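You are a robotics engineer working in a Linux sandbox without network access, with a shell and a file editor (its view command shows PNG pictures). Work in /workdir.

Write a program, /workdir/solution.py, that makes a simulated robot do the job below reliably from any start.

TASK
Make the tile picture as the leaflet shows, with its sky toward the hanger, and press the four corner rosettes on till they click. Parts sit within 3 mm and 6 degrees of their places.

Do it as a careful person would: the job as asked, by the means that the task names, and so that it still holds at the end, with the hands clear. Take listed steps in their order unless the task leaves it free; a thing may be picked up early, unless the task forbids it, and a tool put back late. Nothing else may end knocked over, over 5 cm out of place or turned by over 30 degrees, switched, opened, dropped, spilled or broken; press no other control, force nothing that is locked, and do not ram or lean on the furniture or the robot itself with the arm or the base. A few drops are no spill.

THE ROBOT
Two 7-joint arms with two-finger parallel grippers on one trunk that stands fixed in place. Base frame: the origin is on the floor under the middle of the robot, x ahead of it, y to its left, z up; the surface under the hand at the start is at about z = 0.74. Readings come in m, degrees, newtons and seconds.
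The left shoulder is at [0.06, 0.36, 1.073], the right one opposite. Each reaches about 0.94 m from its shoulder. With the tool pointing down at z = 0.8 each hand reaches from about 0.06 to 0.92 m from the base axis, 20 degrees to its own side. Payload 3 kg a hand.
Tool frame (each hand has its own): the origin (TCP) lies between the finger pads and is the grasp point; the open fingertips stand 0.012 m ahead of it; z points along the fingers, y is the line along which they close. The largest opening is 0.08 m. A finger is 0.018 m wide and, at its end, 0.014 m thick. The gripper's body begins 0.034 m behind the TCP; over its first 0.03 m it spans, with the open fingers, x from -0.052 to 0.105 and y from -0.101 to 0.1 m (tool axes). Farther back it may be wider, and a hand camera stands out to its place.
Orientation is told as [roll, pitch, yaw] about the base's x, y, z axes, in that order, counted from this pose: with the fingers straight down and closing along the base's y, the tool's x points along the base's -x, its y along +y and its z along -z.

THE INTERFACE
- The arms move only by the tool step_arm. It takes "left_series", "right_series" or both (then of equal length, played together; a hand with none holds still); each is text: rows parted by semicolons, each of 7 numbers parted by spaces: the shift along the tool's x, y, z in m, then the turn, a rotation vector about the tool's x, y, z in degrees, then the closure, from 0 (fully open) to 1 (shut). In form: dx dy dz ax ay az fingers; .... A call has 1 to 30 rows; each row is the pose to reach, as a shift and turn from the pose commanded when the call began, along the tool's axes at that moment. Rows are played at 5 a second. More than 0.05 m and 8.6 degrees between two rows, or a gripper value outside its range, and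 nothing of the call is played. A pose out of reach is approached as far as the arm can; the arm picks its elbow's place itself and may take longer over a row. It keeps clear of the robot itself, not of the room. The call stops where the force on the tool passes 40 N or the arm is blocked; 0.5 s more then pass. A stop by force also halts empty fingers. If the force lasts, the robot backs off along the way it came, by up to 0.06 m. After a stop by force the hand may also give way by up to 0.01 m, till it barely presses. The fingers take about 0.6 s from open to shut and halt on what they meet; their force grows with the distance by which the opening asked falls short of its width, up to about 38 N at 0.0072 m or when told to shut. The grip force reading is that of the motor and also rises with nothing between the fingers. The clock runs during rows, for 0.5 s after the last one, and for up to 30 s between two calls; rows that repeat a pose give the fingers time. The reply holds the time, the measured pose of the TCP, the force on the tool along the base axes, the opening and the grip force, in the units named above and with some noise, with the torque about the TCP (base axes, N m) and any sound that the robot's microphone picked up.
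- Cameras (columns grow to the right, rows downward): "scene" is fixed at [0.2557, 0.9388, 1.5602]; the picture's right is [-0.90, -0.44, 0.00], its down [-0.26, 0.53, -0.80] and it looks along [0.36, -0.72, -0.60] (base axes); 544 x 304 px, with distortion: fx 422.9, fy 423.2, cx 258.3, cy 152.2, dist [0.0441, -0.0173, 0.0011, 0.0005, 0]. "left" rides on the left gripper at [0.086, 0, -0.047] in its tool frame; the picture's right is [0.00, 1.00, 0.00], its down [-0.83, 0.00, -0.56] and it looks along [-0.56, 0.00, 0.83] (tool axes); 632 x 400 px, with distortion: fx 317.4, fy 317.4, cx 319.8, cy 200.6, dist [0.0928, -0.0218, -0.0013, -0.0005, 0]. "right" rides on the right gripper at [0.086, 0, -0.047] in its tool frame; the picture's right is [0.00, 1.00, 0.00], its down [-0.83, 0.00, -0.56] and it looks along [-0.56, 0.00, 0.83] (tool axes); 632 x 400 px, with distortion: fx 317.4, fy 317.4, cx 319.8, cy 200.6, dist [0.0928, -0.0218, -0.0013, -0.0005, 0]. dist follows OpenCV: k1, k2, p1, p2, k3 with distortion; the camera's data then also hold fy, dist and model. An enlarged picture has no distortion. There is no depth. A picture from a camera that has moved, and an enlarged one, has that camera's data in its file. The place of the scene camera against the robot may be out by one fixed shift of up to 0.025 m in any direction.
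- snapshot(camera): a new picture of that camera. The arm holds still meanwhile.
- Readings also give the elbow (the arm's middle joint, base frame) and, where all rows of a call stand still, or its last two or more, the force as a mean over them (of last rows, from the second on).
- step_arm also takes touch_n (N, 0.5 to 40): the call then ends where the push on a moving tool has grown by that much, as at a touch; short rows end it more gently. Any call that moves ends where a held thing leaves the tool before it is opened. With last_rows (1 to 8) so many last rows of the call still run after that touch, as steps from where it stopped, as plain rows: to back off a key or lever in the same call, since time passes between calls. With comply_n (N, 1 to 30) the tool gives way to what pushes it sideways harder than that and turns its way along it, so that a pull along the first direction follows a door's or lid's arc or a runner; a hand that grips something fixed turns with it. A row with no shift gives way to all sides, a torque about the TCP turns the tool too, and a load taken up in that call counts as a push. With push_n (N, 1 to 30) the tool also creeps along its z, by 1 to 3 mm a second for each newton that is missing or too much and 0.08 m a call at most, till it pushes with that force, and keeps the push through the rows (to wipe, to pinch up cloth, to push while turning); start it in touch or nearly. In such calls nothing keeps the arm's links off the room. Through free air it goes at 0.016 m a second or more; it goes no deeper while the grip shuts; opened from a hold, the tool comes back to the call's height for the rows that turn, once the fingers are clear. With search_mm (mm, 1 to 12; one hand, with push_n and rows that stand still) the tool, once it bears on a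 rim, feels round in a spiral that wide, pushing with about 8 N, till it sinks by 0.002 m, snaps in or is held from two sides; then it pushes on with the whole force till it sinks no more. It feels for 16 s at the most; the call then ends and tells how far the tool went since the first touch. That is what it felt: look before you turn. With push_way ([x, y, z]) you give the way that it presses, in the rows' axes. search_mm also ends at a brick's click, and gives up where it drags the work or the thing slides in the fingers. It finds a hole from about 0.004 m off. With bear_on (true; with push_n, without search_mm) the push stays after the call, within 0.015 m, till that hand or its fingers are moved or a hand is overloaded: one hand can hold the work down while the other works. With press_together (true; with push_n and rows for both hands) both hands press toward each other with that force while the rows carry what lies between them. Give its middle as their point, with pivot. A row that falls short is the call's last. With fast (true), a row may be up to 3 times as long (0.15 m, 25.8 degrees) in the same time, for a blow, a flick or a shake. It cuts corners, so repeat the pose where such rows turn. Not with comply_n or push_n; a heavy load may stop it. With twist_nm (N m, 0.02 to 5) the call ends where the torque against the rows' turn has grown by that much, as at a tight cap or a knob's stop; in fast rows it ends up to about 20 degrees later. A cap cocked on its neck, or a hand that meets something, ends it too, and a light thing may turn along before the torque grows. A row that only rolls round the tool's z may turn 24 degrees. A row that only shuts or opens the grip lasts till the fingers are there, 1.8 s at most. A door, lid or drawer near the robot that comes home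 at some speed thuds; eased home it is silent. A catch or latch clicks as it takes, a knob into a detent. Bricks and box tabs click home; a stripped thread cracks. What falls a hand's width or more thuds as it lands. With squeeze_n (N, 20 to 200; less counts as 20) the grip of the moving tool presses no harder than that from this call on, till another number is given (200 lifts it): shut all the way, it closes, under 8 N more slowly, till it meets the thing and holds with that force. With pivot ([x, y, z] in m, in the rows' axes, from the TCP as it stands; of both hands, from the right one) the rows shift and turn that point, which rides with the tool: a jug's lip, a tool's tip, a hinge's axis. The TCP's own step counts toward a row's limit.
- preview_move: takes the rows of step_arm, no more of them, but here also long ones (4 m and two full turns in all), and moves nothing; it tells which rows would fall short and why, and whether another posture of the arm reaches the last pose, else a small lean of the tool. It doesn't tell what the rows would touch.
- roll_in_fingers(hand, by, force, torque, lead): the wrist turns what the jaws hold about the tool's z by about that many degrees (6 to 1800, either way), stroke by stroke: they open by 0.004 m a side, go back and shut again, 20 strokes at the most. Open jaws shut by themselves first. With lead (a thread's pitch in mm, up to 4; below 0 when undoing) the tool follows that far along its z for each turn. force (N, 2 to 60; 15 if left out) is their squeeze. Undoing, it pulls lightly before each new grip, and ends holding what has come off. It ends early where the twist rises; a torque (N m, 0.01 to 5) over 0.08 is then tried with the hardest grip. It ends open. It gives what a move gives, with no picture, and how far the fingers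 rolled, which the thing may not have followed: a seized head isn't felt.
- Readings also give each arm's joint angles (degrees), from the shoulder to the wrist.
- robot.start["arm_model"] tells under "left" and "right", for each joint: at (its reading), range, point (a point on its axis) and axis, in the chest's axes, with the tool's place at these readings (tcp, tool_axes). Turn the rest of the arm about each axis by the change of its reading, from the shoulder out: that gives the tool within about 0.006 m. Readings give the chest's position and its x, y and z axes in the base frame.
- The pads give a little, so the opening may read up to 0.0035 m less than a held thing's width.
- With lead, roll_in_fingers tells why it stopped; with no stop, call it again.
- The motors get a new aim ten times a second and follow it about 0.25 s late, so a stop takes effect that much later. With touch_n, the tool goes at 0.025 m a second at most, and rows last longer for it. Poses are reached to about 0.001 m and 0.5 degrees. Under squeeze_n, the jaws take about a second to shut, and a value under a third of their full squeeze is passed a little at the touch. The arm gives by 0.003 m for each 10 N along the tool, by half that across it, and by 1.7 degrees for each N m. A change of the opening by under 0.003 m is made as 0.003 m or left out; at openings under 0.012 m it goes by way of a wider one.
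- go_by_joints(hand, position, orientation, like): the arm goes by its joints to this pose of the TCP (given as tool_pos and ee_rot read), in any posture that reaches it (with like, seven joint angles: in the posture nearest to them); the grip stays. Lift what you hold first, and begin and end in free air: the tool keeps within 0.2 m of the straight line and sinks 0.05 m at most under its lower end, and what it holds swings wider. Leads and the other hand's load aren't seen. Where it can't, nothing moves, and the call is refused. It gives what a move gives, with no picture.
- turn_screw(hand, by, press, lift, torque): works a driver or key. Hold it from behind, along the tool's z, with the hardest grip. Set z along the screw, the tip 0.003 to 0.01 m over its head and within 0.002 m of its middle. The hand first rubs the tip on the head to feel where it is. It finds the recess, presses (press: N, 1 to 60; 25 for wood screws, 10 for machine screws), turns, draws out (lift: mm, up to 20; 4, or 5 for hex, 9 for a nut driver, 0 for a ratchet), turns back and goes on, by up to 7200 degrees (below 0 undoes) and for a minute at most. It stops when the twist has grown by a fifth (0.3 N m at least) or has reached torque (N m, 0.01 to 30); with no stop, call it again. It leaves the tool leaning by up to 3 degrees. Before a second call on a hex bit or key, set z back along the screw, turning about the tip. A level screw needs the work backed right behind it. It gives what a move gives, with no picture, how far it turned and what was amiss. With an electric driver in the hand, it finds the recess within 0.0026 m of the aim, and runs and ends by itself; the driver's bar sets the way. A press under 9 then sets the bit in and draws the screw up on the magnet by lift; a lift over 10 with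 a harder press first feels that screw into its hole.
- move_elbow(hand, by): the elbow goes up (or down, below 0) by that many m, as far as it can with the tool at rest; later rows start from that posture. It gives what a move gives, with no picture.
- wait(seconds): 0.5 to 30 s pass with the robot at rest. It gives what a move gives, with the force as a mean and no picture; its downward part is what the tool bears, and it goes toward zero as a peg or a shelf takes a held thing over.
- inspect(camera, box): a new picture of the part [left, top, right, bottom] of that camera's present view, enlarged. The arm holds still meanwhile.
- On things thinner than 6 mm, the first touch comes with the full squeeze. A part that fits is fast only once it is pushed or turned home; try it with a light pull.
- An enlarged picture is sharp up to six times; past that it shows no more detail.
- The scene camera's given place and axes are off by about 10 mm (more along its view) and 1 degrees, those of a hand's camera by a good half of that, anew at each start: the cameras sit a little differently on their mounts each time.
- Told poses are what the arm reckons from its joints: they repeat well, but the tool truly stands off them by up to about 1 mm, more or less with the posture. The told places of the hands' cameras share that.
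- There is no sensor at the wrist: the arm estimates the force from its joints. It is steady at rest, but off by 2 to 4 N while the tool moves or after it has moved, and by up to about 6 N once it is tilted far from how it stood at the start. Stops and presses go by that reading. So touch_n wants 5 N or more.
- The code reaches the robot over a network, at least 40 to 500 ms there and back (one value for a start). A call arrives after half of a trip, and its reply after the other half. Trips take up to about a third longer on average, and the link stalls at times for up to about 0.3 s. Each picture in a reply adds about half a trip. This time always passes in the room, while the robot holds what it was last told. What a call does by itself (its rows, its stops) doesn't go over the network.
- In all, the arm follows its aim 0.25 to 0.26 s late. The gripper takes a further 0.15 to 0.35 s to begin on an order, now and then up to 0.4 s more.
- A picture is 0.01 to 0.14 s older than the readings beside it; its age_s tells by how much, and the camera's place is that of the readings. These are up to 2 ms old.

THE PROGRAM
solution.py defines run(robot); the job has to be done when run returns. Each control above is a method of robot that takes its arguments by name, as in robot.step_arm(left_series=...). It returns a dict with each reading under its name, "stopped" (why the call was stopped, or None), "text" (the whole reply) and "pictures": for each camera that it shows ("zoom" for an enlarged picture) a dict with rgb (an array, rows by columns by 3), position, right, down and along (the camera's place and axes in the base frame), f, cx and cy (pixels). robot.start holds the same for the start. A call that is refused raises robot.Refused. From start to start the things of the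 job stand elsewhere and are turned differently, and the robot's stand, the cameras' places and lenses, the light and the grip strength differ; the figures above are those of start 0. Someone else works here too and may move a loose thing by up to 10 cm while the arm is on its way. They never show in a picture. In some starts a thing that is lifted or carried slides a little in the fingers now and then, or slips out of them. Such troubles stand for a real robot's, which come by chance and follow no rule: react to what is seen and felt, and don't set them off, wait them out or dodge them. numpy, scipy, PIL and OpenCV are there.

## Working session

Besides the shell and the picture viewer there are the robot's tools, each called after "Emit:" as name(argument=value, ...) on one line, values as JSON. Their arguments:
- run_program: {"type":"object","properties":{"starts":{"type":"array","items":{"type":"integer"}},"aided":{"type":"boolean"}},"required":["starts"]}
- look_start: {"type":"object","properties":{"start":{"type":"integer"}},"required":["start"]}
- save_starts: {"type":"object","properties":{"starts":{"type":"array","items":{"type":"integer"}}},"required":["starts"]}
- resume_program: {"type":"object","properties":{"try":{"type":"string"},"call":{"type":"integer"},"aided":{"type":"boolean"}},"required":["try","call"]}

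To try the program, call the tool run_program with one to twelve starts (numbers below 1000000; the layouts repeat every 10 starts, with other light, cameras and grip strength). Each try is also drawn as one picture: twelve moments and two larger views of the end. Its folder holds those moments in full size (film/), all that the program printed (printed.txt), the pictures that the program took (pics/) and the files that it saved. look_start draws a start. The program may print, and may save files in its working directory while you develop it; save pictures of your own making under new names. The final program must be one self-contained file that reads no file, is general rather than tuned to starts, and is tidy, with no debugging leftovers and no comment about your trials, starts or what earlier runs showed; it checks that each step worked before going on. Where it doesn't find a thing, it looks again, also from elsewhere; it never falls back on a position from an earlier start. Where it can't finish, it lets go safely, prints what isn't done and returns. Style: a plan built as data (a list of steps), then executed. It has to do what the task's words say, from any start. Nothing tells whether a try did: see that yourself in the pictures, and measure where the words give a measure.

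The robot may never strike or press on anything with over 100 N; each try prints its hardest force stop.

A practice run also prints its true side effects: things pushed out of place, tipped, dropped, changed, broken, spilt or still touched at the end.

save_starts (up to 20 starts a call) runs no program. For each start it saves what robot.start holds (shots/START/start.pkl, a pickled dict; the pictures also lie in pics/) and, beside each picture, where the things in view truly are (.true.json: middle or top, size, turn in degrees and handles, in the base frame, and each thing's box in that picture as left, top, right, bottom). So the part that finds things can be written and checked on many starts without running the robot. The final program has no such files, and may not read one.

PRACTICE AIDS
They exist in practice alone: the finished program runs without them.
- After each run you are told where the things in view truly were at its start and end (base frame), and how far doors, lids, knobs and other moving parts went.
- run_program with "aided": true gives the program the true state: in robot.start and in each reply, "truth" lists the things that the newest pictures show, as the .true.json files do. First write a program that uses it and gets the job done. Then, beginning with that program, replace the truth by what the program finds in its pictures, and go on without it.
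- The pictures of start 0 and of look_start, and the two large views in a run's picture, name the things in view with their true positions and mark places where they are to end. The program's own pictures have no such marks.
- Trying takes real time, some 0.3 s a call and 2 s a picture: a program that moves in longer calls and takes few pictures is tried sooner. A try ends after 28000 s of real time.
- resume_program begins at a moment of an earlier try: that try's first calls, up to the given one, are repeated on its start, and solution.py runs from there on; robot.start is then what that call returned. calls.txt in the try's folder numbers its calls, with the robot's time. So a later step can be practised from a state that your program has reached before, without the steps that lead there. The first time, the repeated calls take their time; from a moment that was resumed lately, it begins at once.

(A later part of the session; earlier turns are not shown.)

View /workdir/dev/m.png

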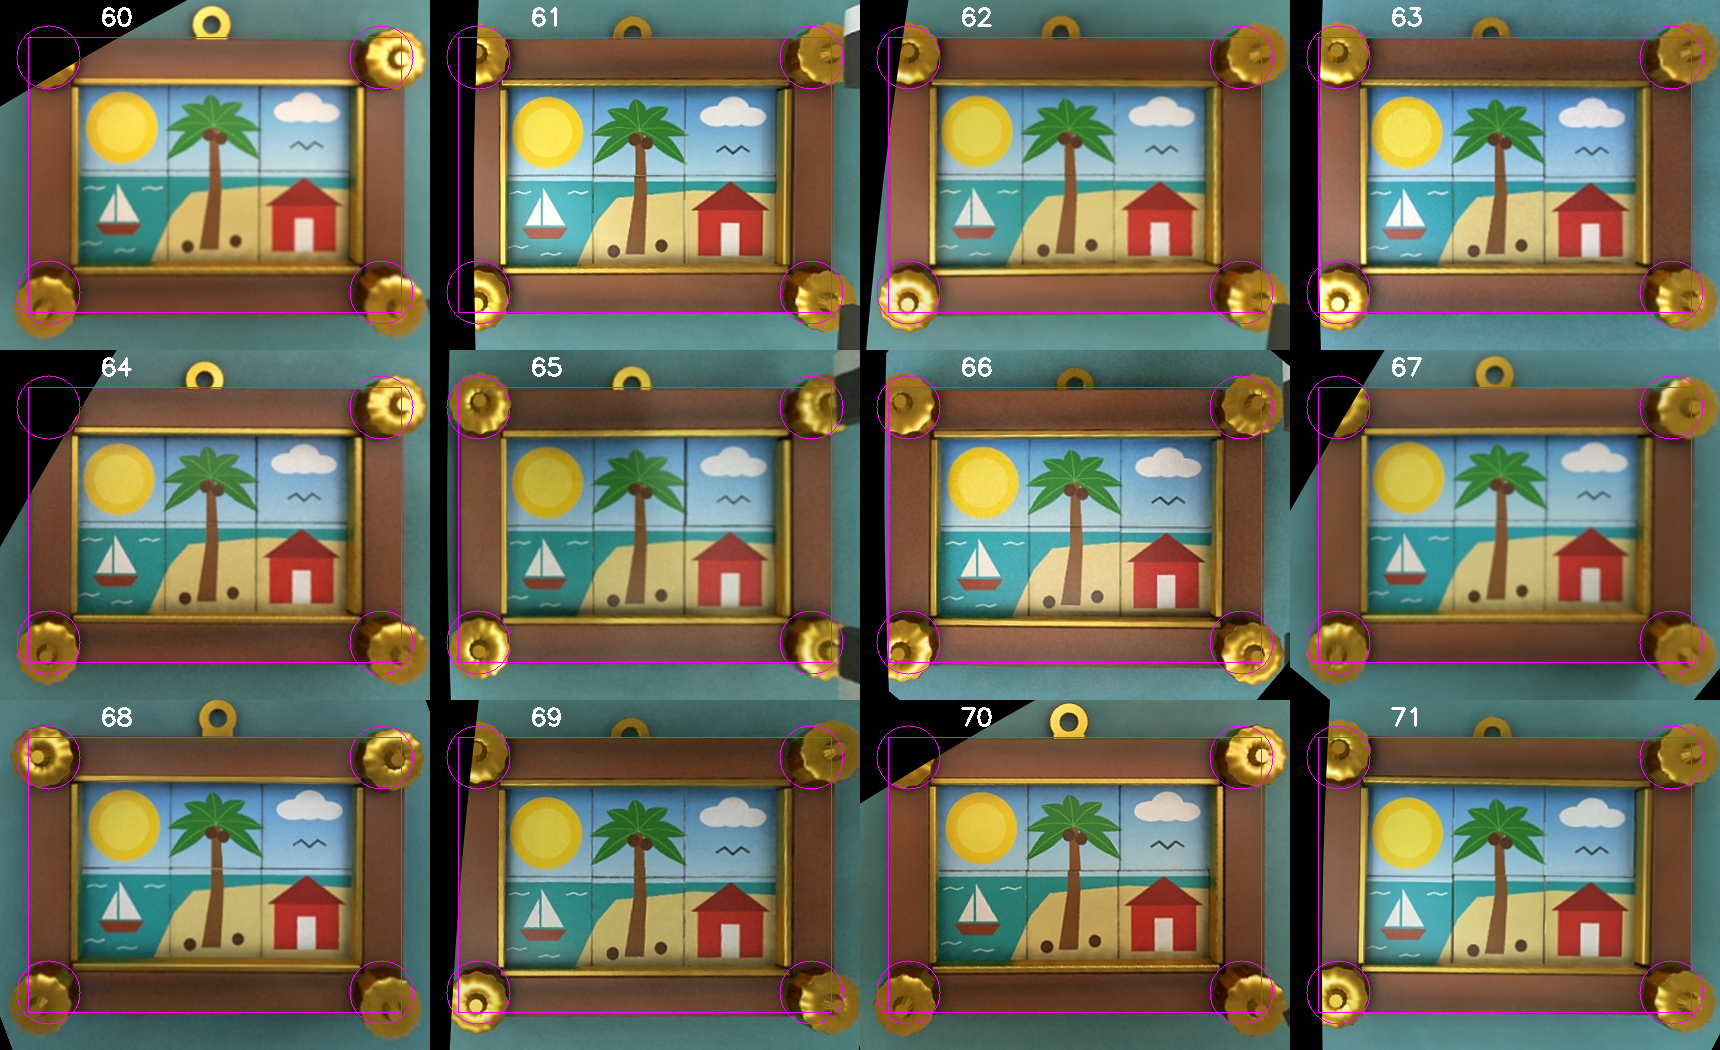

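View /workdir/dev/suns.png

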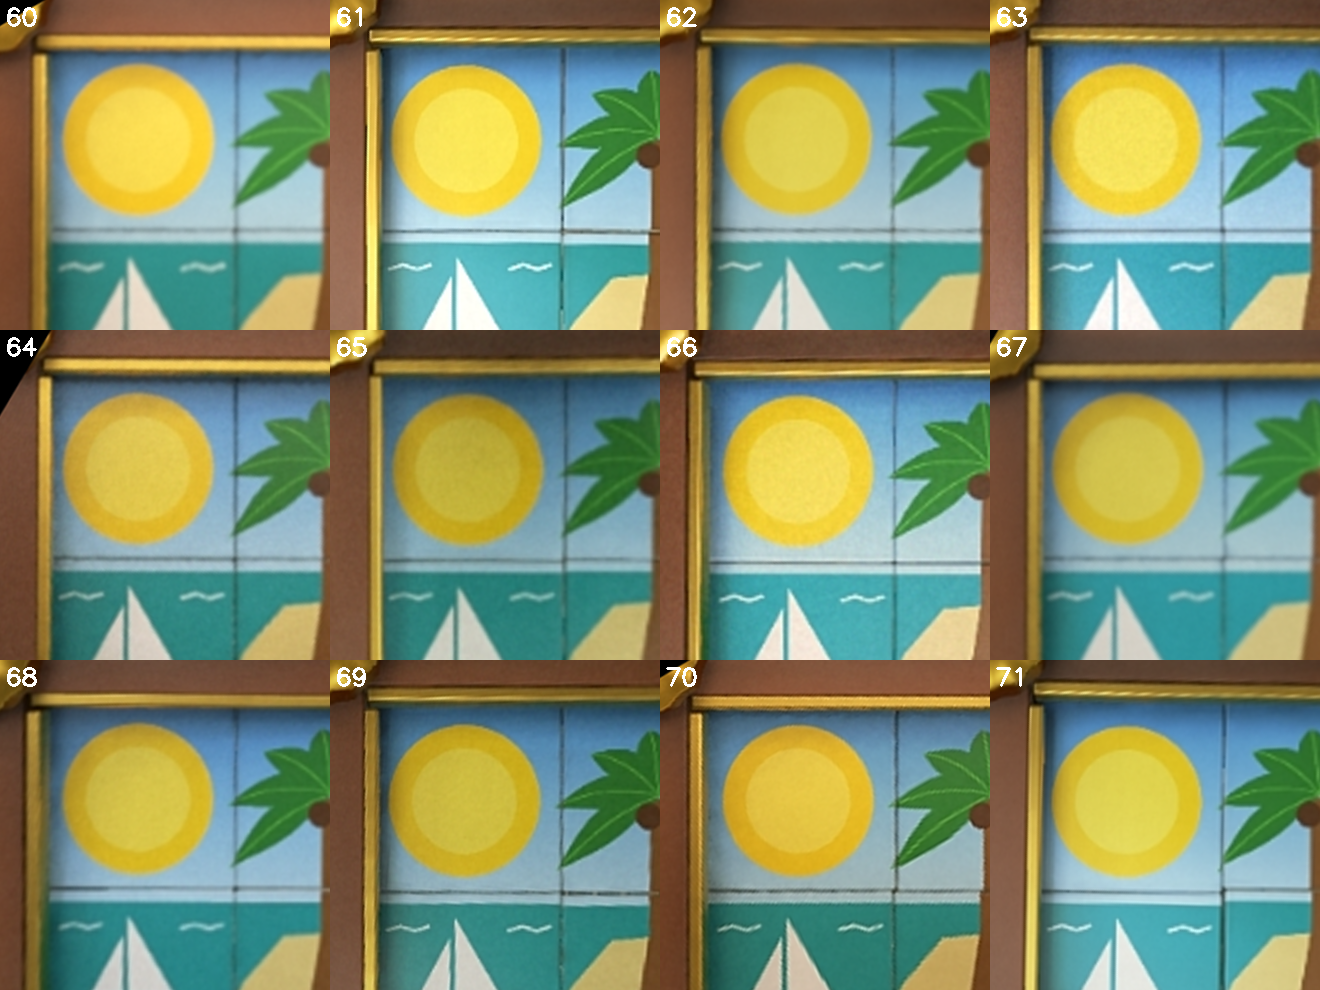

